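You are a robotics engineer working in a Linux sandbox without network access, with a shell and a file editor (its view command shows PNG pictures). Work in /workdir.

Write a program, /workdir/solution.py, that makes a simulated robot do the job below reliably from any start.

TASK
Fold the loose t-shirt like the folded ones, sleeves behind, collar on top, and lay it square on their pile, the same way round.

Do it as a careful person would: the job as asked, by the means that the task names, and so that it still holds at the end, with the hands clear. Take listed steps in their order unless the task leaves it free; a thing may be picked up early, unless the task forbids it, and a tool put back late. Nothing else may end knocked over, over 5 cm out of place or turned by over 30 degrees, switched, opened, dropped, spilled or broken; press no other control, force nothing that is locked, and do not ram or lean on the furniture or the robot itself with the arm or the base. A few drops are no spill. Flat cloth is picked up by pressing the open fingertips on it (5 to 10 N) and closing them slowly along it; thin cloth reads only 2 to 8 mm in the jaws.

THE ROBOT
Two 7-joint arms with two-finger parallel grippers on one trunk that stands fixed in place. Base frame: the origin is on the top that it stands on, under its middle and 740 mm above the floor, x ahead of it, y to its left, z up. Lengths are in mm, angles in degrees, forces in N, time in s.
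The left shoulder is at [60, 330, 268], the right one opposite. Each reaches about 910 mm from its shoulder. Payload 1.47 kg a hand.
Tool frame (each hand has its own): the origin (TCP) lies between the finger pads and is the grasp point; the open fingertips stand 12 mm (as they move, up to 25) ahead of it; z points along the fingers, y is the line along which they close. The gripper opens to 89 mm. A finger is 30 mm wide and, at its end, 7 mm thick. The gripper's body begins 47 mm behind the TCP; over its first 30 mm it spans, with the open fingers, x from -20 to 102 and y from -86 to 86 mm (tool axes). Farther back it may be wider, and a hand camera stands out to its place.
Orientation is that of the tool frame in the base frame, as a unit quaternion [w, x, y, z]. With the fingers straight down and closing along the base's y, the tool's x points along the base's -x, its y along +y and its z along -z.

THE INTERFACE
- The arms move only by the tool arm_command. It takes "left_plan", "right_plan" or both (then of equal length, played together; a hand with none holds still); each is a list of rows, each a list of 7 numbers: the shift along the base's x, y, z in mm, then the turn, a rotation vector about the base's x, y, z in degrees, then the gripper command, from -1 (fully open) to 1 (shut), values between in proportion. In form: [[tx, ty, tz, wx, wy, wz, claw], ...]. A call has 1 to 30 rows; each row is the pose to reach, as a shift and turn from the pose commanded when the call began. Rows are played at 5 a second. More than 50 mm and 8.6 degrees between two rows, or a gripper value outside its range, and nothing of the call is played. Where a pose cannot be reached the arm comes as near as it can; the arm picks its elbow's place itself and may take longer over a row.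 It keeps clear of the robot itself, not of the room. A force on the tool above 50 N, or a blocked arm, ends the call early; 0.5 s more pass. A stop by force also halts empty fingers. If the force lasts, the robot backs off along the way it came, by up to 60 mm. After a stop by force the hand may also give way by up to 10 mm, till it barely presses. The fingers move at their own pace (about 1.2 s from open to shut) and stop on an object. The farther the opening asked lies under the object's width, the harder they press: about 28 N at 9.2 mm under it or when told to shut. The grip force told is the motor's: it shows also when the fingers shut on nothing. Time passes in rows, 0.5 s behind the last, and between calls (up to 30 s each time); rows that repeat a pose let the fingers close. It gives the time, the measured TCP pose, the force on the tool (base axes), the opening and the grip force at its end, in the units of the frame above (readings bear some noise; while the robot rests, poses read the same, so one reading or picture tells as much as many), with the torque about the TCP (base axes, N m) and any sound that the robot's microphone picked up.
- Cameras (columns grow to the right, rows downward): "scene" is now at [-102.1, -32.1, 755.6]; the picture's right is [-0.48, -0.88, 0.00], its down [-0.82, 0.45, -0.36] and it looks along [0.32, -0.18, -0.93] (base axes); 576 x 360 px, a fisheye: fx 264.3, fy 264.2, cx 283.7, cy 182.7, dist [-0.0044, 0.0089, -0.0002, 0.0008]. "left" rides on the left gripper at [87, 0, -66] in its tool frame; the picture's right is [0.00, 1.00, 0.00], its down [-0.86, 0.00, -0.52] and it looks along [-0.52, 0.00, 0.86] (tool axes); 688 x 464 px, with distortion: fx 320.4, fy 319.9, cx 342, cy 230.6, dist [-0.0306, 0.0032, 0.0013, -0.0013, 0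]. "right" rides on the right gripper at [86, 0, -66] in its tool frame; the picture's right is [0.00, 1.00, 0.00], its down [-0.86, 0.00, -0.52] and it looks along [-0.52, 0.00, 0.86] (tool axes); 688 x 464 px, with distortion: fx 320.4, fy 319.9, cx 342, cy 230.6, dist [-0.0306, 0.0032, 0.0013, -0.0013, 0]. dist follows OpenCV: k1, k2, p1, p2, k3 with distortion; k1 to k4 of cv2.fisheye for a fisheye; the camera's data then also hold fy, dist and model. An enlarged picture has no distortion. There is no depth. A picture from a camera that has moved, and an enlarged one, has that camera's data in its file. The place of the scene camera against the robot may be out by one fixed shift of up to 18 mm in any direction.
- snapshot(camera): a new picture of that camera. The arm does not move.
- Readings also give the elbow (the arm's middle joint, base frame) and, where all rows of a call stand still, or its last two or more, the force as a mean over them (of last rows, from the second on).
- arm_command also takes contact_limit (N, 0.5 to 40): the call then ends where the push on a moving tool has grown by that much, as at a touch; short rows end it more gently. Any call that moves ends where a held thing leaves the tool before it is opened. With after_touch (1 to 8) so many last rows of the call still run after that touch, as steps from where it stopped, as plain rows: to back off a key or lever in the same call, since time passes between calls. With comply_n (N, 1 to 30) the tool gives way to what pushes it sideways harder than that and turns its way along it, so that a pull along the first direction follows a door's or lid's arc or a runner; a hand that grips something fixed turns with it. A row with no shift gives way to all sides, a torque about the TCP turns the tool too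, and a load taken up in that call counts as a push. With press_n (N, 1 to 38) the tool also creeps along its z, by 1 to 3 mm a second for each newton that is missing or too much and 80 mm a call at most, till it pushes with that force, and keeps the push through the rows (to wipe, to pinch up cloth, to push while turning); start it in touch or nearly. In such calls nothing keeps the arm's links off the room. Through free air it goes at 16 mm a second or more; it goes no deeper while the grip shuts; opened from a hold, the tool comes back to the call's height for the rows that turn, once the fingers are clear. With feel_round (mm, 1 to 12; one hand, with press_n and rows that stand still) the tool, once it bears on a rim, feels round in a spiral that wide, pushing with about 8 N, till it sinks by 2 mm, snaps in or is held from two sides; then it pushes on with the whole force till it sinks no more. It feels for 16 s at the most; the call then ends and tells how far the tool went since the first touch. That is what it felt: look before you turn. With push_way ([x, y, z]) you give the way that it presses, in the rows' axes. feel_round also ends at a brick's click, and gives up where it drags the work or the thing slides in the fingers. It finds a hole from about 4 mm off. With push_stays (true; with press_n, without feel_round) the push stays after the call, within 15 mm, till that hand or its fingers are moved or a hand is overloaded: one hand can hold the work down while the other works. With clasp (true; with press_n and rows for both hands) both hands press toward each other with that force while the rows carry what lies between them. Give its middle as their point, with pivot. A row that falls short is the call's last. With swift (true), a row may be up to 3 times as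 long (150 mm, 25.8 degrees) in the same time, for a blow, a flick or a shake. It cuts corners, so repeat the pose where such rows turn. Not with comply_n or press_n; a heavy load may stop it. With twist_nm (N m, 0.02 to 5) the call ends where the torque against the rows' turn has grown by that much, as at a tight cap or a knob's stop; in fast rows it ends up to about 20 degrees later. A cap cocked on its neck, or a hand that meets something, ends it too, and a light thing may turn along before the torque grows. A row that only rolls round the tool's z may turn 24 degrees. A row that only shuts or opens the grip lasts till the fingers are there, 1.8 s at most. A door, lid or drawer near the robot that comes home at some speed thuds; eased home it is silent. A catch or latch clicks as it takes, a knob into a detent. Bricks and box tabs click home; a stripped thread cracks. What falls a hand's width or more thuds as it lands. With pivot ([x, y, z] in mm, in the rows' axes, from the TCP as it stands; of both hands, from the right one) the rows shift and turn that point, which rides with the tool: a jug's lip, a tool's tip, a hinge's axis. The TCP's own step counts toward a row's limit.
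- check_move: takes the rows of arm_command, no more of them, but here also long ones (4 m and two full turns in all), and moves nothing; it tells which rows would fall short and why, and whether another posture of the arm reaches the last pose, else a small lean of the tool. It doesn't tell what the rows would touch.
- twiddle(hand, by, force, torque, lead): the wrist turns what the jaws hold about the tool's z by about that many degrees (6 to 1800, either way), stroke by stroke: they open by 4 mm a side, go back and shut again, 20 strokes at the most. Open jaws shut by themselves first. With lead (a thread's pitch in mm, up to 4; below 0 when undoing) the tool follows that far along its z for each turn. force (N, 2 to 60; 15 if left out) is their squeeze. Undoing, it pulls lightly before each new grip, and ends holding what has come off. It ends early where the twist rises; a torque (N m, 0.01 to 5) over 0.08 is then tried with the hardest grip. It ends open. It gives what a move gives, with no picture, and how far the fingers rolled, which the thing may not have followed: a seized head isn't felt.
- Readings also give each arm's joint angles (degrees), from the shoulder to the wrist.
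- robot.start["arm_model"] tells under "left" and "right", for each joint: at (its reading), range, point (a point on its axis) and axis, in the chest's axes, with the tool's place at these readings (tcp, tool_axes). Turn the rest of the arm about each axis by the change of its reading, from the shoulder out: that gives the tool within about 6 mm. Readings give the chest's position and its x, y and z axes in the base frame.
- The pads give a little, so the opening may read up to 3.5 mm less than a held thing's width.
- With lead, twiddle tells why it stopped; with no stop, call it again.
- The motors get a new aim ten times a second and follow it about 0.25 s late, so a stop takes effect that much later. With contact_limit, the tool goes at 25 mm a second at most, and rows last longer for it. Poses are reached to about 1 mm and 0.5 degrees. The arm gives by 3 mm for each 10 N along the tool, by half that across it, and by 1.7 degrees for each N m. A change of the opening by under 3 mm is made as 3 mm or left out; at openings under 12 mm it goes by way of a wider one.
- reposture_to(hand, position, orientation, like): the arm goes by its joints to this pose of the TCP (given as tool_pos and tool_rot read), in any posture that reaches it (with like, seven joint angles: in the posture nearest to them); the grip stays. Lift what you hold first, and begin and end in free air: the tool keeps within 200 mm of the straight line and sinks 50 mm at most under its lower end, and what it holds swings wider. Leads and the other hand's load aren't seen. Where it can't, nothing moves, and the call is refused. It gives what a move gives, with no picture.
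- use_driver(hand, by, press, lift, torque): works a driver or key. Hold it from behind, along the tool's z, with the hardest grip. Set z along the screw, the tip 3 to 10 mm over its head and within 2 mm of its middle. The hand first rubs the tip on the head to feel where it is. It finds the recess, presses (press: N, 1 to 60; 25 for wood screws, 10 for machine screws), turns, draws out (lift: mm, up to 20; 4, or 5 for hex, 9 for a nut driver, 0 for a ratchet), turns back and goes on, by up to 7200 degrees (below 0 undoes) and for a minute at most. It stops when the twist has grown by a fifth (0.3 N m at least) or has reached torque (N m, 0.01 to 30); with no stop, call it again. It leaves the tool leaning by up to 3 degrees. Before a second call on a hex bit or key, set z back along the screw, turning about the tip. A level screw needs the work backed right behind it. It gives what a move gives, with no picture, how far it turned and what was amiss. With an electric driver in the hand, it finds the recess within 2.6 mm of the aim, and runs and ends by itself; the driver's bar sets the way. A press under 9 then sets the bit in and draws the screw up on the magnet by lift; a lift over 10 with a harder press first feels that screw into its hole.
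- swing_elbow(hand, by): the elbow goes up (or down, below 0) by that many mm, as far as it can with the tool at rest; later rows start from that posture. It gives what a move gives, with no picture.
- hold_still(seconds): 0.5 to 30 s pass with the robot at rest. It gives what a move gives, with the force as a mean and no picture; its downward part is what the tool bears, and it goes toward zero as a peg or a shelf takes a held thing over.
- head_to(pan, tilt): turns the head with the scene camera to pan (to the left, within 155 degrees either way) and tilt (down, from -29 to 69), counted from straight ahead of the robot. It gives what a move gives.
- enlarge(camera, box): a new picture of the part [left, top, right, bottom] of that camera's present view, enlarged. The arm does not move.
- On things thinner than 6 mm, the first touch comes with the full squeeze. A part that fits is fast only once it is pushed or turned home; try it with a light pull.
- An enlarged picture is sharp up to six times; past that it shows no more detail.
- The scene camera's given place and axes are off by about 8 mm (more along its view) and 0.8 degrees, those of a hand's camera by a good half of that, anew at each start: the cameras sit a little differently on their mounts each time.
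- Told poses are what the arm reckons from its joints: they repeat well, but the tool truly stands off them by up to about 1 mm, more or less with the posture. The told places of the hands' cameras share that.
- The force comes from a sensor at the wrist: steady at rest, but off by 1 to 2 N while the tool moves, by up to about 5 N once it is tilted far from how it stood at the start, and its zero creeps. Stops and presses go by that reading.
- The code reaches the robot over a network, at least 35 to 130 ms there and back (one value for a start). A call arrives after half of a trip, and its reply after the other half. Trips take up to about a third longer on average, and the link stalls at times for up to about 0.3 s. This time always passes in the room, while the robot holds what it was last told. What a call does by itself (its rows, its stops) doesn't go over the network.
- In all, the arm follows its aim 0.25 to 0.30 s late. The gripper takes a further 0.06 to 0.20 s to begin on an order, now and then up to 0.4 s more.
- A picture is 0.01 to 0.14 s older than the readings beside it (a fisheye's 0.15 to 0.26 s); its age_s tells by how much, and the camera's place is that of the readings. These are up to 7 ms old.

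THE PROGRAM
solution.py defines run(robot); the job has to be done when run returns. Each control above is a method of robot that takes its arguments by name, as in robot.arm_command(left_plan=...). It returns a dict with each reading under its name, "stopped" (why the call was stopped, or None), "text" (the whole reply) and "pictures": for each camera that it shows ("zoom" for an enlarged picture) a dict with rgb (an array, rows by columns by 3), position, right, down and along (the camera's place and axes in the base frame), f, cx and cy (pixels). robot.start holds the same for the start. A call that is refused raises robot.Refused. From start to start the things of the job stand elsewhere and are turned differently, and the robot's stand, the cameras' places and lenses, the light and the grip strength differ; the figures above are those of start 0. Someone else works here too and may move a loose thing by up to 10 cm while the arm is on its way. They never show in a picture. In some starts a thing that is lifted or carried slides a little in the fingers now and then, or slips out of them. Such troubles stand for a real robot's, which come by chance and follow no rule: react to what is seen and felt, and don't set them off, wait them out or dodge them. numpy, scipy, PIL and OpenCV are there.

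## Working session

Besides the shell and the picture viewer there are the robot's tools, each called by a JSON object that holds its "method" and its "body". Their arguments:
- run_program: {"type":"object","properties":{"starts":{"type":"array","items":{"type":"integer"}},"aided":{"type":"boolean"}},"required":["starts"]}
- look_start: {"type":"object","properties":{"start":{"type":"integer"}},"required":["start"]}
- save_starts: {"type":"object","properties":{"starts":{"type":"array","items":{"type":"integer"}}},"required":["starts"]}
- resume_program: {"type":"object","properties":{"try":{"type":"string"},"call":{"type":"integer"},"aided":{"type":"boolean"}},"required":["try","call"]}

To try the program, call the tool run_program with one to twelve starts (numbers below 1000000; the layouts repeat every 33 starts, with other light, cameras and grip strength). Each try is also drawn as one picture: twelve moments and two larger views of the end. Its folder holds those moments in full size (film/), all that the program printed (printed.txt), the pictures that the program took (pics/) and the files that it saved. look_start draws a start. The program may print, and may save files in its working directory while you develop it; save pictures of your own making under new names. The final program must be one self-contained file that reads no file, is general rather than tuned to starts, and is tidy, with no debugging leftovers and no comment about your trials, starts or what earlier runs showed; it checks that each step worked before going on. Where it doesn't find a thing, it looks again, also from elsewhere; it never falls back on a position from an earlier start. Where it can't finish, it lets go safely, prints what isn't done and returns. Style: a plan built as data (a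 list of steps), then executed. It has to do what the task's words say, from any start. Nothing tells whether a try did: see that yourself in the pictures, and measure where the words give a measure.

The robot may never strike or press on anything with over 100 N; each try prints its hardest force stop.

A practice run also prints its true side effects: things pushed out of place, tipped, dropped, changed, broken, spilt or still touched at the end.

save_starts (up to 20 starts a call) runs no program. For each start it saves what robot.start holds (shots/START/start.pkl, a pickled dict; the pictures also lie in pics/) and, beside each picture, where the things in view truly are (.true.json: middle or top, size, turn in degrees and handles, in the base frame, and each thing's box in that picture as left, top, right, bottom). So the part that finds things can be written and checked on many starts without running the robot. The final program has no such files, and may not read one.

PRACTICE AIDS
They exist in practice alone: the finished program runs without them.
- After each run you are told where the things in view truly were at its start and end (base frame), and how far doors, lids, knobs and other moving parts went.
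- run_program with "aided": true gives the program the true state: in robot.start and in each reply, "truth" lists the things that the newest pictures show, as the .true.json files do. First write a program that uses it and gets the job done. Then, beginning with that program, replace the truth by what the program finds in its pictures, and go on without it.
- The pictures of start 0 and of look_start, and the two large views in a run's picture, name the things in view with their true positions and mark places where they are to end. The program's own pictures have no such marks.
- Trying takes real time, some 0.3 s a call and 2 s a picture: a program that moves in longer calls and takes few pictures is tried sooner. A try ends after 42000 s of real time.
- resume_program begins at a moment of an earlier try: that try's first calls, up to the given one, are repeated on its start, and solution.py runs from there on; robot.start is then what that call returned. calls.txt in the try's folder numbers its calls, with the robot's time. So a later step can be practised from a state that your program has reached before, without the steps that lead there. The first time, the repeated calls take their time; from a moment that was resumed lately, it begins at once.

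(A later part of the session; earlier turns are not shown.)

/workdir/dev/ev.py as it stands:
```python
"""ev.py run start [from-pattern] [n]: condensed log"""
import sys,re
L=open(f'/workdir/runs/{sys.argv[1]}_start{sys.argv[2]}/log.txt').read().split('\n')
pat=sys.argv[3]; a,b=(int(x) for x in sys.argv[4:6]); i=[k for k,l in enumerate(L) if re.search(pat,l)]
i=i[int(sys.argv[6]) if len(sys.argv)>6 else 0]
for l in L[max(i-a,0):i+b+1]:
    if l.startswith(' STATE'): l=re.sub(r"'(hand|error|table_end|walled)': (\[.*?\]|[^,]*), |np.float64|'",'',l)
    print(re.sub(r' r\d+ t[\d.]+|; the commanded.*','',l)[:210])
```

{"method": "run_program", "body": {"starts": [134,141,142,143,146,148,149,154,151,137,152,144], "aided": true}}

```text
start 134: the program ran to its end; ended at 1122 s after 487 calls; force stops 0; side effects: tee pile was pushed out of place; picture: runs/022_start134/film.png
truly, at the start (base frame, mm): embroidered red t-shirt middle [266.0, -118.0, 26.0], its own corners (two of the hem, then the upper outer ends) [[247.0, -118.0, 1.0], [298.0, -161.0, 1.0], [330.0, -188.0, 5.0], [179.0, -70.0, 1.0]], the middle of its top edge [304.0, -226.0, 1.0], 24% lying open; folded red t-shirt middle [253.0, 151.0, 31.0], turned 101.0 degrees; folded red t-shirt middle [253.0, 141.0, 10.0], turned 98.0 degrees
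truly, at the end (base frame, mm): embroidered red t-shirt middle [436.0, 27.0, 15.0], its own corners (two of the hem, then the upper outer ends) [[423.0, -201.0, 6.0], [486.0, -42.0, 1.0], [477.0, 226.0, 1.0], [312.0, -69.0, 8.0]], the middle of its top edge [426.0, 153.0, 2.0], 38% lying open; folded red t-shirt middle [313.0, 349.0, 31.0], turned 98.0 degrees; folded red t-shirt middle [313.0, 341.0, 10.0], turned 95.0 degrees
The shirt was not drawn: it has left the tool (self-made).
The shirt was not stretched: it has left the tool (self-made).

start 141: the program ran to its end; ended at 1053 s after 473 calls; force stops 0; side effects: none; picture: runs/022_start141/film.png
truly, at the start (base frame, mm): embroidered red t-shirt middle [182.0, 151.0, 26.0], its own corners (two of the hem, then the upper outer ends) [[163.0, 155.0, 1.0], [204.0, 102.0, 1.0], [230.0, 69.0, 5.0], [107.0, 216.0, 1.0]], the middle of its top edge [196.0, 37.0, 1.0], 24% lying open; folded red t-shirt middle [166.0, 545.0, 31.0], turned 67.0 degrees; folded red t-shirt middle [168.0, 537.0, 10.0], turned 65.0 degrees
truly, at the end (base frame, mm): embroidered red t-shirt middle [240.0, -5.0, 4.0], its own corners (two of the hem, then the upper outer ends) [[358.0, 133.0, 6.0], [63.0, 130.0, 19.0], [72.0, -158.0, 8.0], [484.0, -58.0, -17.0]], the middle of its top edge [270.0, -196.0, 2.0], 84% lying open; folded red t-shirt middle [166.0, 545.0, 31.0], turned 67.0 degrees; folded red t-shirt middle [168.0, 537.0, 10.0], turned 65.0 degrees
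The shirt was not stretched: it has left the tool (self-made).

start 142: the program ran to its end; ended at 1256 s after 515 calls; force stops 0; side effects: tee pile was pushed out of place; picture: runs/022_start142/film.png
truly, at the start (base frame, mm): embroidered red t-shirt middle [218.0, 79.0, 26.0], its own corners (two of the hem, then the upper outer ends) [[235.0, 73.0, 1.0], [200.0, 130.0, 1.0], [178.0, 165.0, 5.0], [285.0, 7.0, 1.0]], the middle of its top edge [215.0, 194.0, 1.0], 24% lying open; folded red t-shirt middle [285.0, -226.0, 31.0], turned -67.0 degrees; folded red t-shirt middle [282.0, -224.0, 10.0], turned -69.0 degrees
truly, at the end (base frame, mm): embroidered red t-shirt middle [391.0, 6.0, 11.0], its own corners (two of the hem, then the upper outer ends) [[208.0, 151.0, 12.0], [225.0, -154.0, 6.0], [449.0, -203.0, 5.0], [448.0, 173.0, 20.0]], the middle of its top edge [480.0, 8.0, 2.0], 61% lying open; folded red t-shirt middle [309.0, -356.0, 31.0], turned -87.0 degrees; folded red t-shirt middle [314.0, -347.0, 10.0], turned -86.0 degrees
The shirt was not hem laid: it has left the tool (self-made).
The shirt was not hem laid: a hand fell short of its aim.
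The shirt was not laid: a hand fell short of its aim.
The shirt was not hem laid: a hand fell short of its aim.
The shirt was not hem laid: a hand fell short of its aim.

start 143: the program ran to its end; ended at 686 s after 291 calls; force stops 0; side effects: none; picture: runs/022_start143/film.png
truly, at the start (base frame, mm): embroidered red t-shirt middle [168.0, -120.0, 26.0], its own corners (two of the hem, then the upper outer ends) [[149.0, -116.0, 1.0], [191.0, -168.0, 1.0], [217.0, -201.0, 5.0], [92.0, -56.0, 1.0]], the middle of its top edge [184.0, -234.0, 1.0], 24% lying open; folded red t-shirt middle [271.0, 268.0, 31.0], turned 103.0 degrees; folded red t-shirt middle [272.0, 259.0, 10.0], turned 101.0 degrees
truly, at the end (base frame, mm): embroidered red t-shirt middle [284.0, 283.0, 55.0], its own corners (two of the hem, then the upper outer ends) [[253.0, 250.0, 48.0], [225.0, 329.0, 48.0], [214.0, 304.0, 43.0], [233.0, 230.0, 43.0]], the middle of its top edge [165.0, 265.0, 32.0], 31% lying open; folded red t-shirt middle [283.0, 273.0, 10.0], turned 96.0 degrees
The shirt was not hem laid: it has left the tool (self-made).
The shirt was not laid: the fingers caught no cloth.
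The shirt is folded and lies on the pile.

start 146: the program ran to its end; ended at 1119 s after 482 calls; force stops 0; side effects: tee pile was pushed out of place; picture: runs/022_start146/film.png
truly, at the start (base frame, mm): embroidered red t-shirt middle [330.0, -102.0, 26.0], its own corners (two of the hem, then the upper outer ends) [[316.0, -90.0, 1.0], [326.0, -156.0, 1.0], [334.0, -197.0, 5.0], [296.0, -10.0, 1.0]], the middle of its top edge [289.0, -209.0, 1.0], 24% lying open; folded red t-shirt middle [259.0, 145.0, 31.0], turned 86.0 degrees; folded red t-shirt middle [260.0, 146.0, 10.0], turned 83.0 degrees
truly, at the end (base frame, mm): embroidered red t-shirt middle [259.0, -12.0, 4.0], its own corners (two of the hem, then the upper outer ends) [[377.0, 165.0, 12.0], [93.0, 151.0, 31.0], [114.0, -170.0, 2.0], [499.0, -75.0, 4.0]], the middle of its top edge [273.0, -202.0, 2.0], 87% lying open
Setback while trying to fold the right side in: it has left the tool (self-made).
Setback while trying to fold the right side in: the shirt no longer lies flat.

start 148: the program ran to its end; ended at 1064 s after 438 calls; force stops 0; side effects: none; picture: runs/022_start148/film.png
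truly, at the start (base frame, mm): embroidered red t-shirt middle [217.0, 62.0, 26.0], its own corners (two of the hem, then the upper outer ends) [[198.0, 63.0, 1.0], [248.0, 18.0, 1.0], [280.0, -9.0, 5.0], [132.0, 112.0, 1.0]], the middle of its top edge [252.0, -47.0, 1.0], 24% lying open; folded red t-shirt middle [321.0, 382.0, 31.0], turned 94.0 degrees; folded red t-shirt middle [320.0, 377.0, 10.0], turned 91.0 degrees
truly, at the end (base frame, mm): embroidered red t-shirt middle [280.0, 5.0, 5.0], its own corners (two of the hem, then the upper outer ends) [[111.0, 147.0, 5.0], [93.0, -146.0, 3.0], [416.0, -189.0, 13.0], [409.0, 188.0, 4.0]], the middle of its top edge [479.0, 11.0, 2.0], 86% lying open; folded red t-shirt middle [321.0, 382.0, 31.0], turned 94.0 degrees; folded red t-shirt middle [320.0, 377.0, 10.0], turned 91.0 degrees
Setback while trying to fold the shoulders to the hem: it has left the tool (self-made).
Setback while trying to fold the shoulders to the hem: the folded sides no longer lie flat.

start 149: the program ran to its end; ended at 679 s after 298 calls; force stops 0; side effects: none; picture: runs/022_start149/film.png
truly, at the start (base frame, mm): embroidered red t-shirt middle [239.0, -104.0, 26.0], its own corners (two of the hem, then the upper outer ends) [[220.0, -106.0, 1.0], [274.0, -144.0, 1.0], [309.0, -168.0, 5.0], [148.0, -64.0, 1.0]], the middle of its top edge [286.0, -209.0, 1.0], 24% lying open; folded red t-shirt middle [318.0, 222.0, 31.0], turned 71.0 degrees; folded red t-shirt middle [320.0, 216.0, 10.0], turned 68.0 degrees
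truly, at the end (base frame, mm): embroidered red t-shirt middle [301.0, 233.0, 56.0], its own corners (two of the hem, then the upper outer ends) [[249.0, 220.0, 49.0], [280.0, 272.0, 53.0], [262.0, 265.0, 42.0], [228.0, 189.0, 43.0]], the middle of its top edge [178.0, 245.0, 27.0], 30% lying open; folded red t-shirt middle [301.0, 239.0, 10.0], turned 80.0 degrees
Setback while trying to lay the shirt on the pile: it has left the tool (self-made).
Setback while trying to lay the shirt on the pile: the folded shirt does not match the pile.
The shirt is folded and lies on the pile.

start 154: the program ran to its end; ended at 1189 s after 466 calls; force stops 0; side effects: none; picture: runs/022_start154/film.png
truly, at the start (base frame, mm): embroidered red t-shirt middle [229.0, -42.0, 26.0], its own corners (two of the hem, then the upper outer ends) [[246.0, -51.0, 1.0], [220.0, 11.0, 1.0], [203.0, 49.0, 5.0], [285.0, -124.0, 1.0]], the middle of its top edge [244.0, 72.0, 1.0], 24% lying open; folded red t-shirt middle [273.0, -402.0, 31.0], turned -103.0 degrees; folded red t-shirt middle [271.0, -400.0, 10.0], turned -106.0 degrees
truly, at the end (base frame, mm): embroidered red t-shirt middle [342.0, 64.0, 19.0], its own corners (two of the hem, then the upper outer ends) [[370.0, -173.0, 7.0], [336.0, 85.0, 20.0], [414.0, 267.0, 10.0], [370.0, 11.0, 11.0]], the middle of its top edge [303.0, 164.0, 2.0], 32% lying open; folded red t-shirt middle [309.0, -392.0, 31.0], turned -100.0 degrees; folded red t-shirt middle [311.0, -392.0, 10.0], turned -102.0 degrees
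Setback while trying to lay the shirt on the pile: it has left the tool (self-made).
Setback while trying to lay the shirt on the pile: the folded shirt does not match the pile.

start 151: the program ran to its end; ended at 1093 s after 447 calls; force stops 0; side effects: none; picture: runs/022_start151/film.png
truly, at the start (base frame, mm): embroidered red t-shirt middle [249.0, 126.0, 26.0], its own corners (two of the hem, then the upper outer ends) [[236.0, 139.0, 1.0], [243.0, 73.0, 1.0], [248.0, 31.0, 5.0], [219.0, 220.0, 1.0]], the middle of its top edge [202.0, 21.0, 1.0], 24% lying open; folded red t-shirt middle [252.0, 482.0, 31.0], turned 85.0 degrees; folded red t-shirt middle [254.0, 484.0, 10.0], turned 82.0 degrees
truly, at the end (base frame, mm): embroidered red t-shirt middle [307.0, -18.0, 4.0], its own corners (two of the hem, then the upper outer ends) [[102.0, 123.0, 16.0], [94.0, -145.0, 2.0], [455.0, -165.0, 2.0], [434.0, 135.0, 4.0]], the middle of its top edge [511.0, -20.0, 2.0], 87% lying open; folded red t-shirt middle [252.0, 482.0, 31.0], turned 85.0 degrees; folded red t-shirt middle [254.0, 484.0, 10.0], turned 82.0 degrees
Setback while trying to fold the shoulders to the hem: self-made.

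start 137: the program ran to its end; ended at 434 s after 184 calls; force stops 0; side effects: none; picture: runs/022_start137/film.png
truly, at the start (base frame, mm): embroidered red t-shirt middle [197.0, 46.0, 26.0], its own corners (two of the hem, then the upper outer ends) [[215.0, 42.0, 1.0], [173.0, 94.0, 1.0], [146.0, 126.0, 5.0], [273.0, -17.0, 1.0]], the middle of its top edge [179.0, 160.0, 1.0], 24% lying open; folded red t-shirt middle [275.0, -282.0, 31.0], turned -93.0 degrees; folded red t-shirt middle [273.0, -282.0, 10.0], turned -96.0 degrees
truly, at the end (base frame, mm): embroidered red t-shirt middle [274.0, -286.0, 53.0], its own corners (two of the hem, then the upper outer ends) [[317.0, -260.0, 48.0], [318.0, -297.0, 51.0], [360.0, -299.0, 43.0], [332.0, -262.0, 47.0]], the middle of its top edge [407.0, -280.0, 43.0], 33% lying open; folded red t-shirt middle [294.0, -290.0, 31.0], turned -93.0 degrees; folded red t-shirt middle [295.0, -292.0, 10.0], turned -94.0 degrees
Setback while trying to check that it lies square: the shirt did not lie square on the pile.
The shirt is folded and lies on the pile.

start 152: the program ran to its end; ended at 951 s after 414 calls; force stops 0; side effects: none; picture: runs/022_start152/film.png
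truly, at the start (base frame, mm): embroidered red t-shirt middle [241.0, 128.0, 26.0], its own corners (two of the hem, then the upper outer ends) [[224.0, 136.0, 1.0], [255.0, 77.0, 1.0], [276.0, 40.0, 5.0], [179.0, 205.0, 1.0]], the middle of its top edge [237.0, 14.0, 1.0], 24% lying open; folded red t-shirt middle [212.0, 513.0, 31.0], turned 77.0 degrees; folded red t-shirt middle [213.0, 512.0, 10.0], turned 74.0 degrees
truly, at the end (base frame, mm): embroidered red t-shirt middle [236.0, 497.0, 55.0], its own corners (two of the hem, then the upper outer ends) [[225.0, 470.0, 58.0], [218.0, 518.0, 50.0], [160.0, 541.0, 46.0], [155.0, 460.0, 43.0]], the middle of its top edge [106.0, 507.0, 36.0], 33% lying open; folded red t-shirt middle [226.0, 507.0, 10.0], turned 79.0 degrees
Setback while trying to lay the shirt on the pile: it has left the tool (self-made).
Setback while trying to lay the shirt on the pile: the folded shirt does not match the pile.
The shirt was not drawn: the fingers caught no cloth.
The shirt was not hem laid: a hand fell short of its aim.
The shirt is folded and lies on the pile.

start 144: the program ran to its end; ended at 1052 s after 444 calls; force stops 0; side effects: tee pile was pushed out of place; picture: runs/022_start144/film.png
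truly, at the start (base frame, mm): embroidered red t-shirt middle [262.0, 116.0, 26.0], its own corners (two of the hem, then the upper outer ends) [[243.0, 119.0, 1.0], [288.0, 70.0, 1.0], [317.0, 39.0, 5.0], [182.0, 175.0, 1.0]], the middle of its top edge [286.0, 4.0, 1.0], 24% lying open; folded red t-shirt middle [167.0, 511.0, 31.0], turned 81.0 degrees
truly, at the end (base frame, mm): embroidered red t-shirt middle [279.0, 8.0, 4.0], its own corners (two of the hem, then the upper outer ends) [[61.0, 157.0, 8.0], [69.0, -142.0, 18.0], [418.0, -188.0, 6.0], [413.0, 188.0, 5.0]], the middle of its top edge [476.0, 9.0, -15.0], 91% lying open; folded red t-shirt middle [314.0, 395.0, 31.0], turned 81.0 degrees; folded red t-shirt middle [316.0, 397.0, 10.0], turned 79.0 degrees
The shirt was not hem laid: a hand fell short of its aim.
The shirt was not hem laid: a hand fell short of its aim.
Setback while trying to lay the shirt on the pile: it has left the tool (self-made).
Setback while trying to lay the shirt on the pile: the folded shirt does not match the pile.
Setback while trying to fold the shoulders to the hem: the folded shirt does not match the pile.
```

```bash
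cd /workdir/dev; for d in ../runs/022_*; do echo $(basename $d) $(grep -o 'END t[0-9.]* real[0-9]*' $d/log.txt) $(ls $d | grep -c -E '^m.*png') $(grep -c NONE $d/log.txt) $(grep -h NEAT $d/log.txt | sed 's/ NEAT//;s/  */ /g;s/\] [0-9.]*/]/' | tr '\n' ' '); done; python3 seq.py 022 200 7 134 141
```

```text
022_start134 END t1122.1 real9187 31 0
022_start137 END t434.4 real3717 15 0 True [-6.5 1.9 4.9 7.9 -1. ] True [-6.5 1.9 4.9 7.9 -1. ] False [ -6.6 3.1 -365.8 128.8 2. ] True [-6.4 3. 4.6 7.5 -1. ] False [ -6.6 3.1 -365.8 128.8 2. ] True [-6.4 3. 4.6 7.5 -1. ] False [26. 5.9 28.1 4. 2.8] False [ 12.4 1.1 -355.3 117.6 1. ] True [12.5 0.9 7.1 5.8 4. ] False [ 12.4 1.1 -355.3 117.6 1. ] True [12.5 0.9 7.1 5.8 4. ] True [ 21.3 6.4 -12.6 4.1 2.9]
022_start141 END t1053.2 real9054 29 0
022_start142 END t1256.2 real9253 33 0
022_start143 END t686.0 real6228 21 1 True [-13.3 0.7 -2.7 -5.5 1. ] True [-13.3 0.7 -2.7 -5.5 1. ] True [-13.3 0.7 -2.7 -5.5 1. ] True [20.4 -5.9 8.6 2.1 2. ]
022_start144 END t1051.6 real9172 29 1 True [ 3.6 0.7 -0.8 -8.6 -7. ] True [ 3.6 0.7 -0.8 -8.6 -7. ] True [ 3.2 1.5 -1.1 -7.6 -4. ] False [ -31.1 -50.2 -408.5 112.1 -24. ] False [-15.4 -18.6 -2.3 -8.6 4. ] False [ -15.4 -18.6 -410. 100.5 -11. ]
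022_start146 END t1118.8 real9003 31 0
022_start148 END t1063.9 real9143 30 0
022_start149 END t679.4 real5954 21 0 True [-5.4 1.4 -5.3 -5.1 0. ] True [-5.4 1.4 -5.3 -5.1 0. ] True [-5.4 1.4 -5.3 -5.1 0. ] False [ -1.5 -55.7 -332.8 11.2 -9. ] True [ -5.8 -5.5 2.1 -12.8 -4. ] True [ -5.8 -5.5 2.1 -12.8 -4. ] True [ -5.8 -5.5 2.1 -12.8 -4. ] True [8.6 3.1 8. 2.2 1.9]
022_start151 END t1092.9 real9008 29 1 True [ -6.6 -10.6 -7.7 0.5 1. ]
022_start152 END t951.2 real7967 30 2 True [-3.4 6.2 -2.5 -2. -1. ] True [-3.4 6.2 -2.5 -2. -1. ] True [-3.2 6.7 -2.4 -2.2 -1. ] True [-4.6 1.6 -2.3 -4.5 1. ] True [-4.6 1.6 -2.3 -4.5 1. ] True [-4.6 1.6 -2.3 -4.5 1. ] True [13.9 6. -1.3 4.7 2.2]
022_start154 END t1188.9 real9123 34 0 True [-12.4 -1.5 5. 6.8 2. ] True [-12.4 -1.5 5. 6.8 2. ] False [ -10.8 -1.6 -427.1 198. -8. ] True [-10.7 -1.6 4.4 8.3 3. ] False [ -10.9 -1.3 -416. 153.2 -4. ] True [-10.9 -1.3 4.4 8.3 4. ] False [ 3.1 -118.7 4.5 164.2 -4. ]
```

View /workdir/view/a.png

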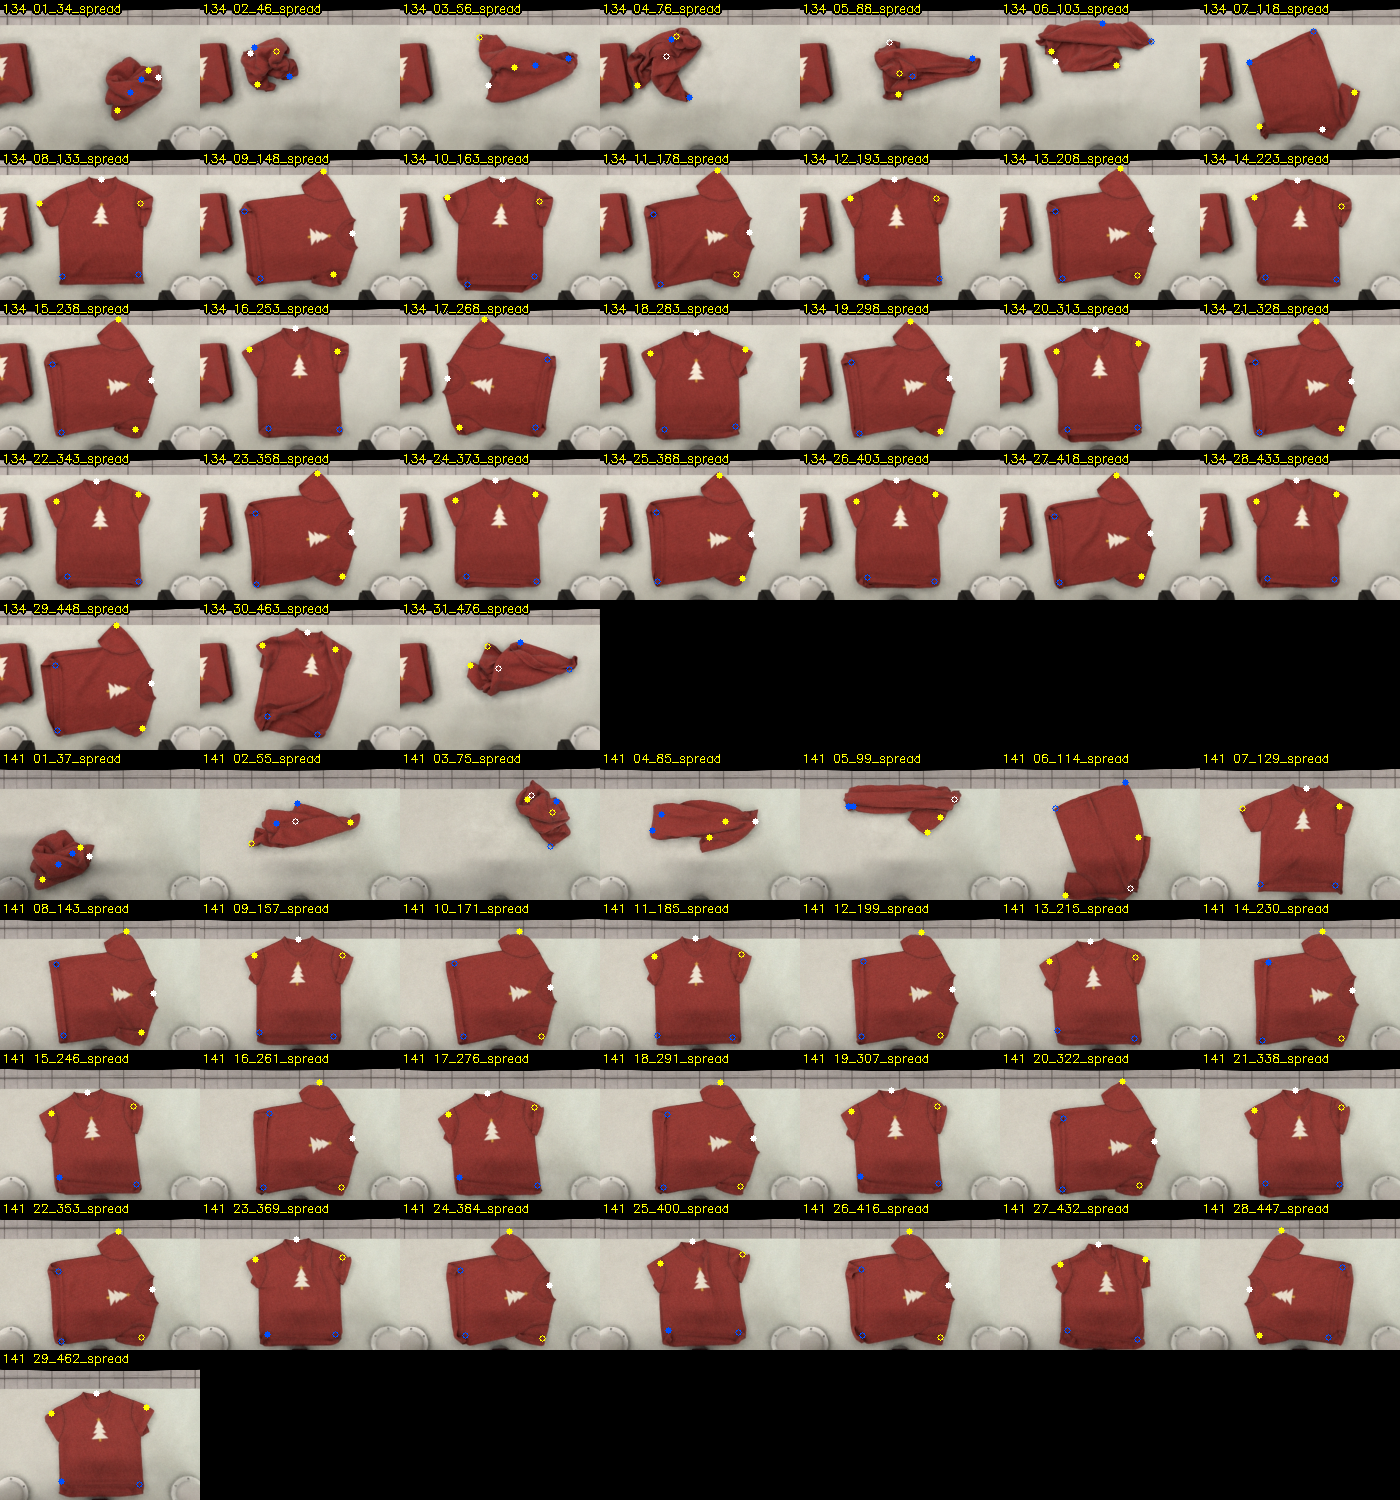

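```bash
cd /workdir/dev && python3 seq.py 022 175 8 142:3 148:7 && cp ../view/a.png ../view/b.png;  python3 seq.py 022 175 8 151:7 154:11
```

```text
(no output)
```

View /workdir/view/b.png

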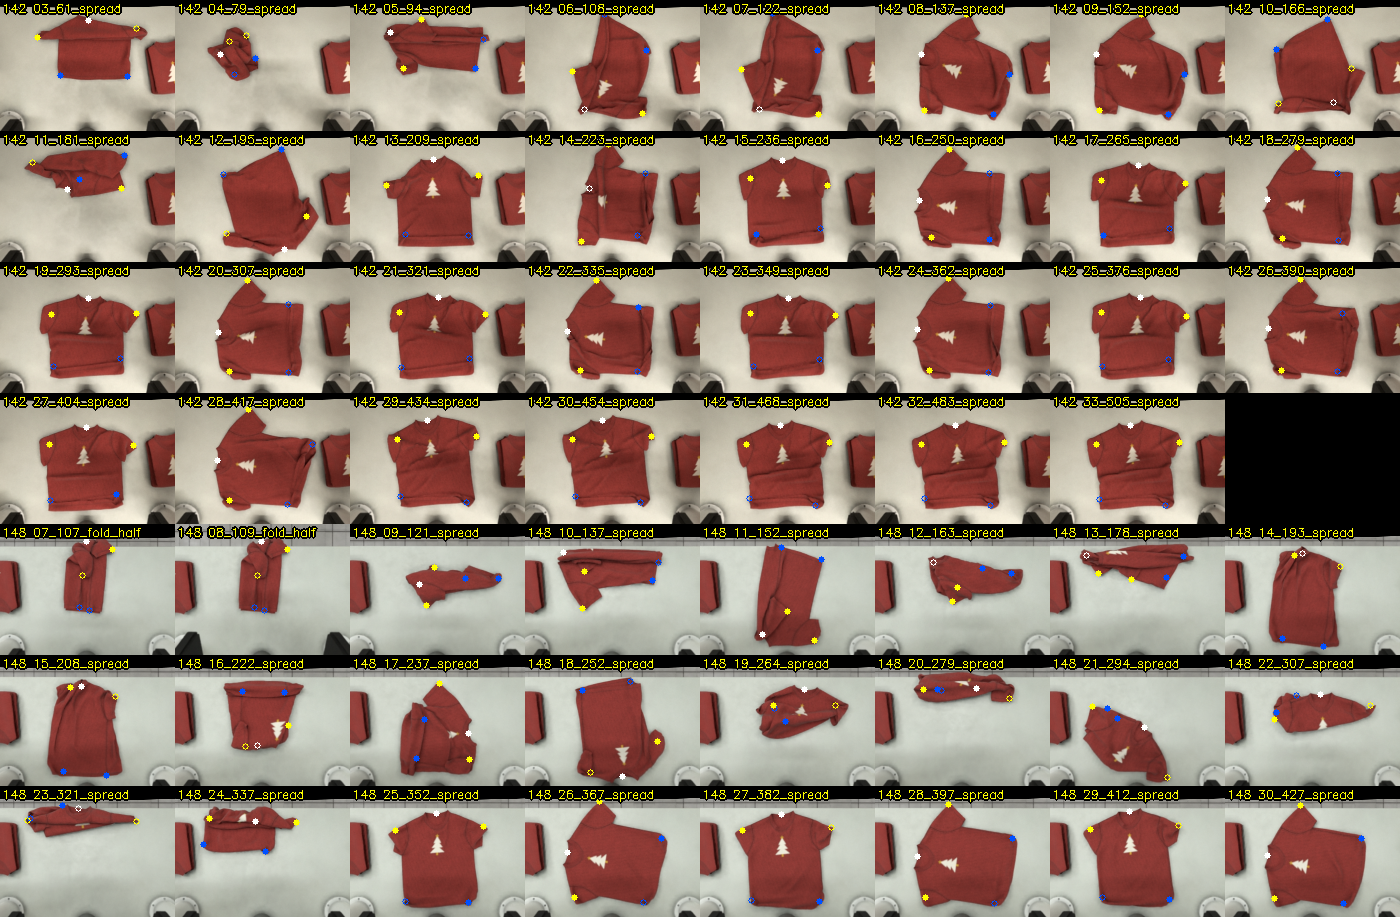

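View /workdir/view/a.png

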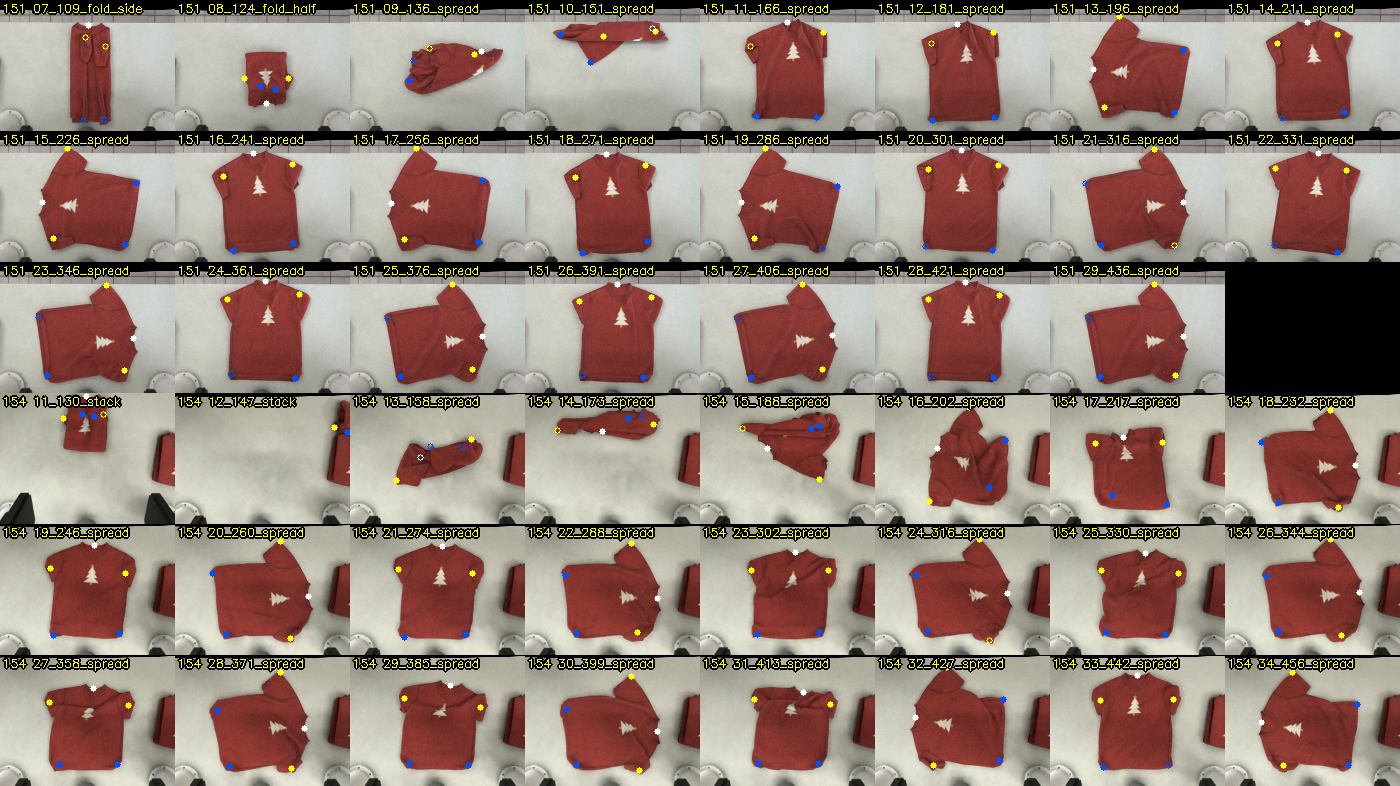

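```bash
cd /workdir/dev && python3 seq.py 022 175 8 144:3 152:9:25 143:3:16 149:8:16; python3 ev.py 022 144 'fell short' 14 1 0 | cut -c1-190;  python3 ev.py 022 144 'fell short' 13 0 1 | grep -E 'plan|#' | cut -c1-170 | sed -n '1p;$!{h;d}' ; python3 ev.py 022 144 'fell short' 3 0 1 | cut -c1-170; python3 ev.py 022 152 'fell short' 3 0 0 | cut -c1-170;  python3 ev.py 022 142 'fell short' 3 0 0 | cut -c1-170
```

```text
 SHAPE m3 #46 mid[318.6   4.8] area95028 upFalse wholeTrue ([[202, -176, 2], [163, 123, 3], [416, 187, 4], [432, -185, 18]], [431.0, 42.0, 2.0], 0.63, 42.0)
 plan _run_code spread cost 7.9 l:pc0.0,swnan,k[175, 118, 130, 54, 0, 0] r:pc0.0,swnan,k[213, -161, 130, -216, 0, 0]
  #47 repo l[175,119,155] F[0.5,0.2,0.5] g88.7 q[72,-45,-10,166,-9,59,122] 
  #48 repo r[214,-161,155] F[0.2,-0.4,0.1] g32.0 q[-82,68,133,164,-44,79,-57] 
  #49 arm_ l[175,118,156] F[0.5,0.3,0.4] g45.2 q[72,-45,-10,166,-8,60,123] r[214,-161,155] F[0.1,-0.4,0.0] g45.2 q[-82,68,133,164,-44,79,-57] 
  #50 arm_ l[175,118,78] F[0.6,0.1,0.3] g45.2 q[71,-32,-13,173,-10,39,122] r[213,-160,77] F[0.2,-0.7,0.6] g45.2 q[-66,98,105,168,-76,101,-42] 
  #51 arm_ l[175,118,51] F[0.4,0.3,0.5] g45.2 q[71,-24,-13,174,-10,30,122] r[213,-160,76] F[0.0,-0.5,0.5] g45.2 q[-66,98,105,168,-77,101,-42] 
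  #52 arm_ l[175,118,49] F[0.3,0.2,0.3] g45.2 q[71,-24,-13,174,-10,30,122] r[214,-161,73] F[0.1,-0.4,0.4] g45.2 q[-65,103,104,168,-79,106,-41] 
  #53 arm_ l[175,118,47] F[0.0,0.1,0.4] g45.2 q[71,-23,-13,174,-10,29,122] r[214,-161,71] F[0.0,-0.4,0.3] g45.2 q[-64,110,102,168,-82,112,-40] 
  #54 arm_ l[175,118,44] F[0.3,0.3,0.2] g45.2 q[71,-22,-13,174,-10,28,122] r[214,-161,71] F[-0.1,-0.4,0.2] g45.2 q[-64,110,102,168,-82,112,-40] 
  #55 arm_ l[175,118,42] F[0.3,0.3,0.2] g45.2 q[71,-21,-13,174,-10,27,122] r[214,-161,71] F[0.1,-0.4,0.3] g45.2 q[-64,110,102,168,-82,112,-40] 
  #56 arm_ l[175,118,39] F[0.2,0.4,0.4] g45.2 q[71,-21,-13,174,-10,26,122] r[214,-161,71] F[-0.1,-0.4,0.5] g45.2 q[-64,110,102,168,-82,112,-40] 
  #57 arm_ l[175,118,36] F[0.2,0.3,0.4] g45.2 q[71,-20,-13,174,-10,25,122] r[214,-161,71] F[-0.1,-0.5,0.3] g45.2 q[-64,110,102,168,-82,112,-40] 
  #58 arm_ l[175,118,34] F[0.3,0.3,0.2] g45.2 q[71,-19,-13,174,-10,25,122] r[214,-161,71] F[0.0,-0.5,0.3] g45.2 q[-64,110,102,168,-82,112,-40] 
PRINT The shirt was not hem laid: a hand fell short of its aim.
  #59 arm_ l[175,118,197] F[0.3,0.2,0.3] g45.2 q[72,-48,-9,160,-8,68,122] r[213,-161,196] F[0.0,-0.7,0.3] g45.2 q[-53,95,132,155,-53,111,-36] 
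  #64 repo l[174,118,155] F[0.2,0.0,0.3] g88.7 q[49,-45,12,166,10,60,107] 
  #74 arm_ l[174,117,37] F[0.3,0.2,0.3] g45.2 q[49,-20,17,174,14,26,107] r[214,-161,69] F[0.2,-0.4,0.1] g45.2 q[-63,114,102,168,-84,116,140] 
  #75 arm_ l[173,118,33] F[0.3,0.0,0.3] g45.2 q[49,-19,17,175,14,24,107] r[214,-161,69] F[0.3,-0.4,0.2] g45.2 q[-63,114,102,168,-84,116,140] 
  #76 arm_ l[174,118,32] F[0.1,0.0,0.2] g45.2 q[49,-19,17,175,14,24,107] r[214,-161,69] F[0.2,-0.4,0.2] g45.2 q[-63,114,102,168,-84,116,140] 
PRINT The shirt was not hem laid: a hand fell short of its aim.
  #322 arm_ l[94,124,36] F[0.4,-0.2,0.4] g45.3 q[105,-33,-39,179,-38,33,146] r[84,-138,79] F[0.3,-0.4,1.0] g44.9 q[-84,51,158,181,-22,50,-35] 
  #323 arm_ l[94,124,34] F[0.3,-0.3,0.2] g45.3 q[105,-32,-39,179,-39,32,146] r[84,-138,79] F[0.3,-0.4,1.1] g44.9 q[-84,51,158,181,-22,50,-35] 
  #324 arm_ l[94,124,31] F[0.1,-0.3,-0.1] g45.3 q[105,-30,-39,179,-39,30,146] r[84,-138,79] F[0.2,-0.3,1.0] g44.9 q[-84,51,158,181,-22,50,-35] 
PRINT The shirt was not hem laid: a hand fell short of its aim.
  #145 arm_ l[128,147,73] F[-0.2,-0.4,0.0] g45.1 q[55,-49,24,181,24,48,96] r[398,142,44] F[-0.2,-0.5,-0.4] g45.6 q[27,40,32,100,-27,48,120] 
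  #146 arm_ l[128,147,73] F[-0.3,-0.3,0.0] g45.1 q[55,-49,24,181,24,48,96] r[398,142,42] F[-0.1,-0.8,-0.3] g45.6 q[27,40,32,100,-27,48,120] 
  #147 arm_ l[128,147,73] F[-0.2,-0.1,0.2] g45.1 q[55,-49,24,181,24,48,96] r[398,142,39] F[0.0,-0.5,-0.1] g45.6 q[27,40,32,100,-27,48,120] 
PRINT The shirt was not hem laid: a hand fell short of its aim.
```

View /workdir/view/a.png

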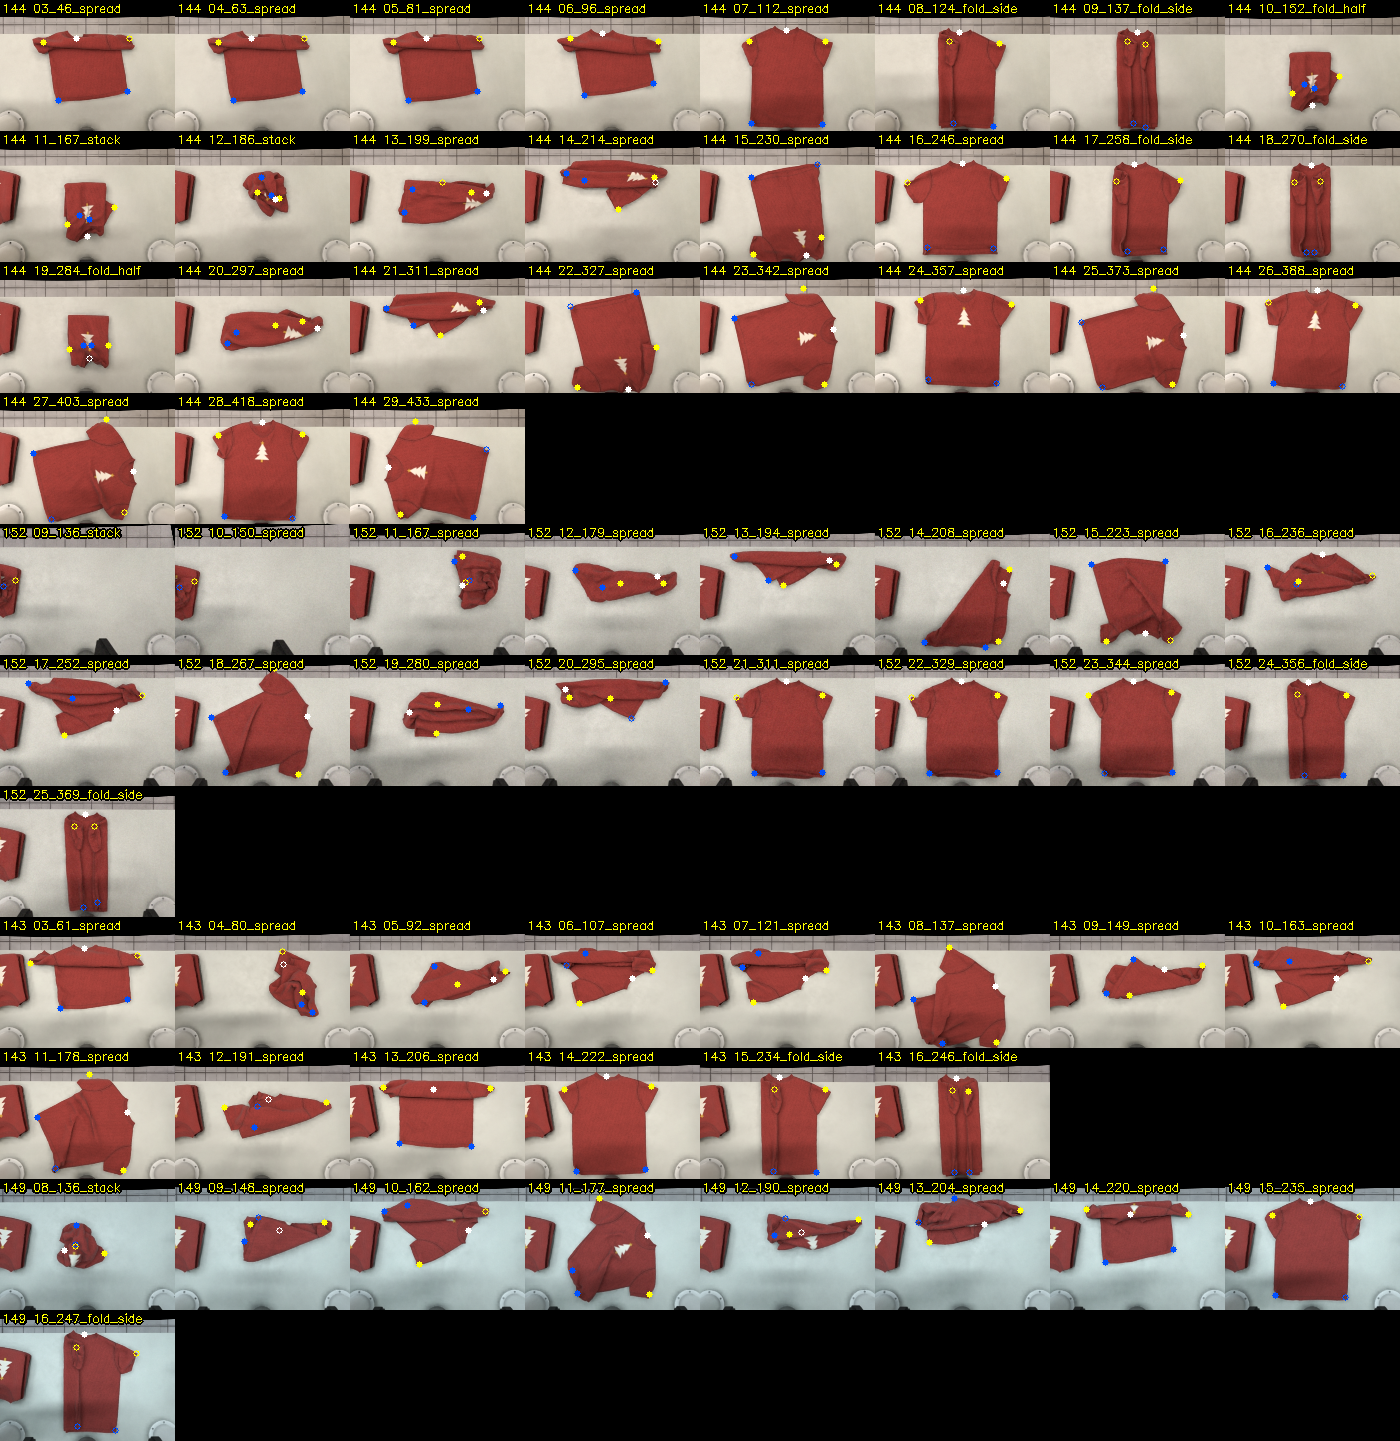

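```bash
cd /workdir/dev && cat why.py; grep -h -A5 -E 'plan \S+ spread cost .* l:.* r:' ../runs/021_*/log.txt | grep -E 'plan|arm_' | grep -A2 -E 'k\[(1|2)[0-9][0-9], 1[0-9][0-9], 130' | grep -v '^--' | sed -E 's/F\[[^]]*\] g[0-9.]+ //g;s/ r[0-9]+ t[0-9.]+//;s/plan _run_code spread//;s/,swnan//g' | awk 'NR%3!=2' | cut -c1-150 | head -30
```

```text
from sol import *
def why(A,ch):
    out=[]; tr={}
    for h,C in ch.items():
        p=C.path; cn=row_counts([c.path for c in ch.values() if len(c.path.keys)==len(p.keys)])
        c=A.chains[h]; j=C.start[None]; W={}
        for key in range(len(cn)):
            for k in sample([p],cn,key,key)[0]:
                j,e=c.solve(j,k[None],3); b=c.balls(j,k[None,6])
                for name,(v,cost) in {**c.terms(j,b,A.walls),'err':(e,e**2)}.items():
                    if cost[0]>W.get(name,(0.7,))[0]: W[name]=(cost[0],v[0],key,np.degrees(j[0]))
            if key and np.isfinite(C.swing) and k[2]>ALOFT: j=c.swinging(j,k[None],C.swing)[-1]
        if len(cn)>1 or W: out.append(f'   {h} c{C.cost:.1f} sw{np.degrees(C.swing):.0f} yaw{wrap(p.keys[0][3]):.0f} pc{p.cost:.1f} q0{np.degrees(C.start).round()}: '+' | '.join(f'{n}={w[1]:.1f}(c{w[0]:.0f} key{w[2]}'+(f' q{w[3].round()}' if n in('lim','sing') else '')+')' for n,w in W.items()))
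    L,R=ch['left'].balls,ch['right'].balls
    g=norm(L[:,:,None]-R[:,None])-RADII[:,None]-RADII; n,a,b=np.unravel_index(g.argmin(),g.shape)
    if g.min()<35: out.append(f'   apart {g.min():.0f} row{n}/{len(g)} balls {a},{b}')
    return '\n'.join(out)
def terms(self,joints,balls,walls):
    margin = np.degrees(np.minimum(joints - self.limits[0], self.limits[1] - joints)); margin=(margin/JOINT_MARGINS).min(1)
    R=dict(wall=wall_clearance(balls,walls),fore=balls[:, FOREARM, 2].min(1) - 140,
       mast=clearance(balls, RADII, MAST_BALLS[:, :3], MAST_BALLS[:, 3]),own=clearance(balls[:, HAND], RADII[HAND], balls[:, SHOULDER], RADII[SHOULDER]))
    T={k:(v,shortfall(v,22,4)) for k,v in R.items()}
    s=np.hypot(np.sin(joints[:, 1]), np.cos(joints[:, 2])); d=np.degrees(joints)
    T.update(lim=(margin,shortfall(margin,1,.2)),sing=(s,shortfall(s,.55,.1)),j4=(d[:,3],shortfall(d[:,3],50,5)),j6=(d[:,5],shortfall(d[:,5],25,7)))
    return T
Chain.terms=terms
  cost 1.3 l:pc0.0,k[288, 113, 130, 48, 0, 0] r:pc0.0,k[295, -151, 130, -222, 0, 0]
  #61 arm_ l[288,113,26] q[125,-60,-91,154,-76,63,143] r[295,-151,26] q[37,-6,0,164,0,21,-100] 
  cost 1.6 l:pc0.0,k[275, 112, 130, 222, 0, 0] r:pc0.0,k[258, -165, 130, -228, 0, 0]
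  #65 arm_ l[275,112,26] q[125,-48,-91,156,-70,52,-44] r[258,-164,26] q[-5,-18,55,170,37,25,-117] 
  cost 5.3 l:pc0.0,k[265, 112, 130, 48, 0, 0] r:pc3.0,k[276, -158, 130, -222, -11, 10]
  #62 arm_ l[265,112,26] q[125,-58,-90,157,-76,61,146] r[280,-162,29] q[53,-7,-23,164,24,30,-129] 
  cost 1.5 l:pc0.0,k[297, 131, 130, 222, 0, 0] r:pc0.0,k[287, -141, 130, -228, 0, 0]
  #64 arm_ l[298,132,26] q[120,-48,-91,155,-70,52,-50] r[287,-141,26] q[-63,54,91,158,-74,57,-42] 
  cost 1.5 l:pc0.0,k[224, 119, 130, 231, 0, 0] r:pc0.0,k[258, -160, 130, -219, 0, 0]
  #91 arm_ l[224,119,26] q[121,-44,-84,164,-69,48,-30] r[258,-160,26] q[-8,-19,59,169,39,26,-127] 
  cost 7.6 l:pc0.0,k[229, 100, 130, 48, 0, 0] r:pc0.0,k[242, -167, 130, -222, 0, 0]
  #49 arm_ l[229,100,26] q[129,-54,-88,160,-75,57,152] r[242,-167,26] q[-74,58,96,168,-77,60,-46] 
  cost 0.9 l:pc0.0,k[290, 130, 130, 45, 0, 0] r:pc0.0,k[290, -137, 130, -225, 0, 0]
  #60 arm_ l[290,130,26] q[121,-44,-91,157,-68,48,134] r[290,-137,26] q[118,-47,-90,157,-70,51,-47] 
  cost 1.6 l:pc0.0,k[253, 118, 130, 228, 0, 0] r:pc0.0,k[268, -151, 130, -222, 0, 0]
  #63 arm_ l[254,117,26] q[123,-46,-88,160,-70,50,-36] r[268,-150,26] q[112,-45,-86,162,-70,49,-50] 
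  cost 1.4 l:pc0.0,k[221, 102, 130, 237, 0, 0] r:pc0.0,k[282, -173, 130, -213, 0, 0]
  #89 arm_ l[221,102,26] q[127,-45,-86,162,-69,49,-21] r[282,-173,26] q[106,-46,-86,163,-70,49,-64] 
  cost 1.4 l:pc0.0,k[283, 126, 130, 225, 0, 0] r:pc0.0,k[289, -136, 130, -225, 0, 0]
  #64 arm_ l[282,126,26] q[121,-47,-90,157,-70,51,-44] r[288,-136,26] q[-62,54,90,157,-74,57,-44] 
  cost 1.3 l:pc0.0,k[267, 123, 130, 42, 0, 0] r:pc0.0,k[252, -140, 130, -228, 0, 0]
  #60 arm_ l[267,122,26] q[122,-60,-89,158,-77,62,139] r[253,-140,26] q[60,-10,-17,169,-8,21,-82] 
  cost 4.9 l:pc0.0,k[232, 111, 130, 48, 0, 0] r:pc0.0,k[257, -160, 130, -222, 0, 0]
  #49 arm_ l[232,111,26] q[125,-55,-88,161,-75,58,150] r[257,-160,26] q[41,-12,0,171,0,21,-97] 
  cost 1.3 l:pc0.0,k[209, 136, 130, 51, 0, 0] r:pc0.0,k[239, -139, 130, -219, 0, 0]
  #77 arm_ l[210,136,26] q[116,-55,-83,168,-76,58,153] r[239,-139,26] q[114,-44,-83,165,-69,48,-47] 
  cost 6.4 l:pc0.0,k[221, 123, 130, 48, 0, 0] r:pc3.0,k[236, -151, 130, -222, -11, 10]
  #61 arm_ l[221,123,26] q[121,-55,-86,164,-75,58,150] r[241,-156,28] q[56,-13,-21,170,22,27,-123] 
```

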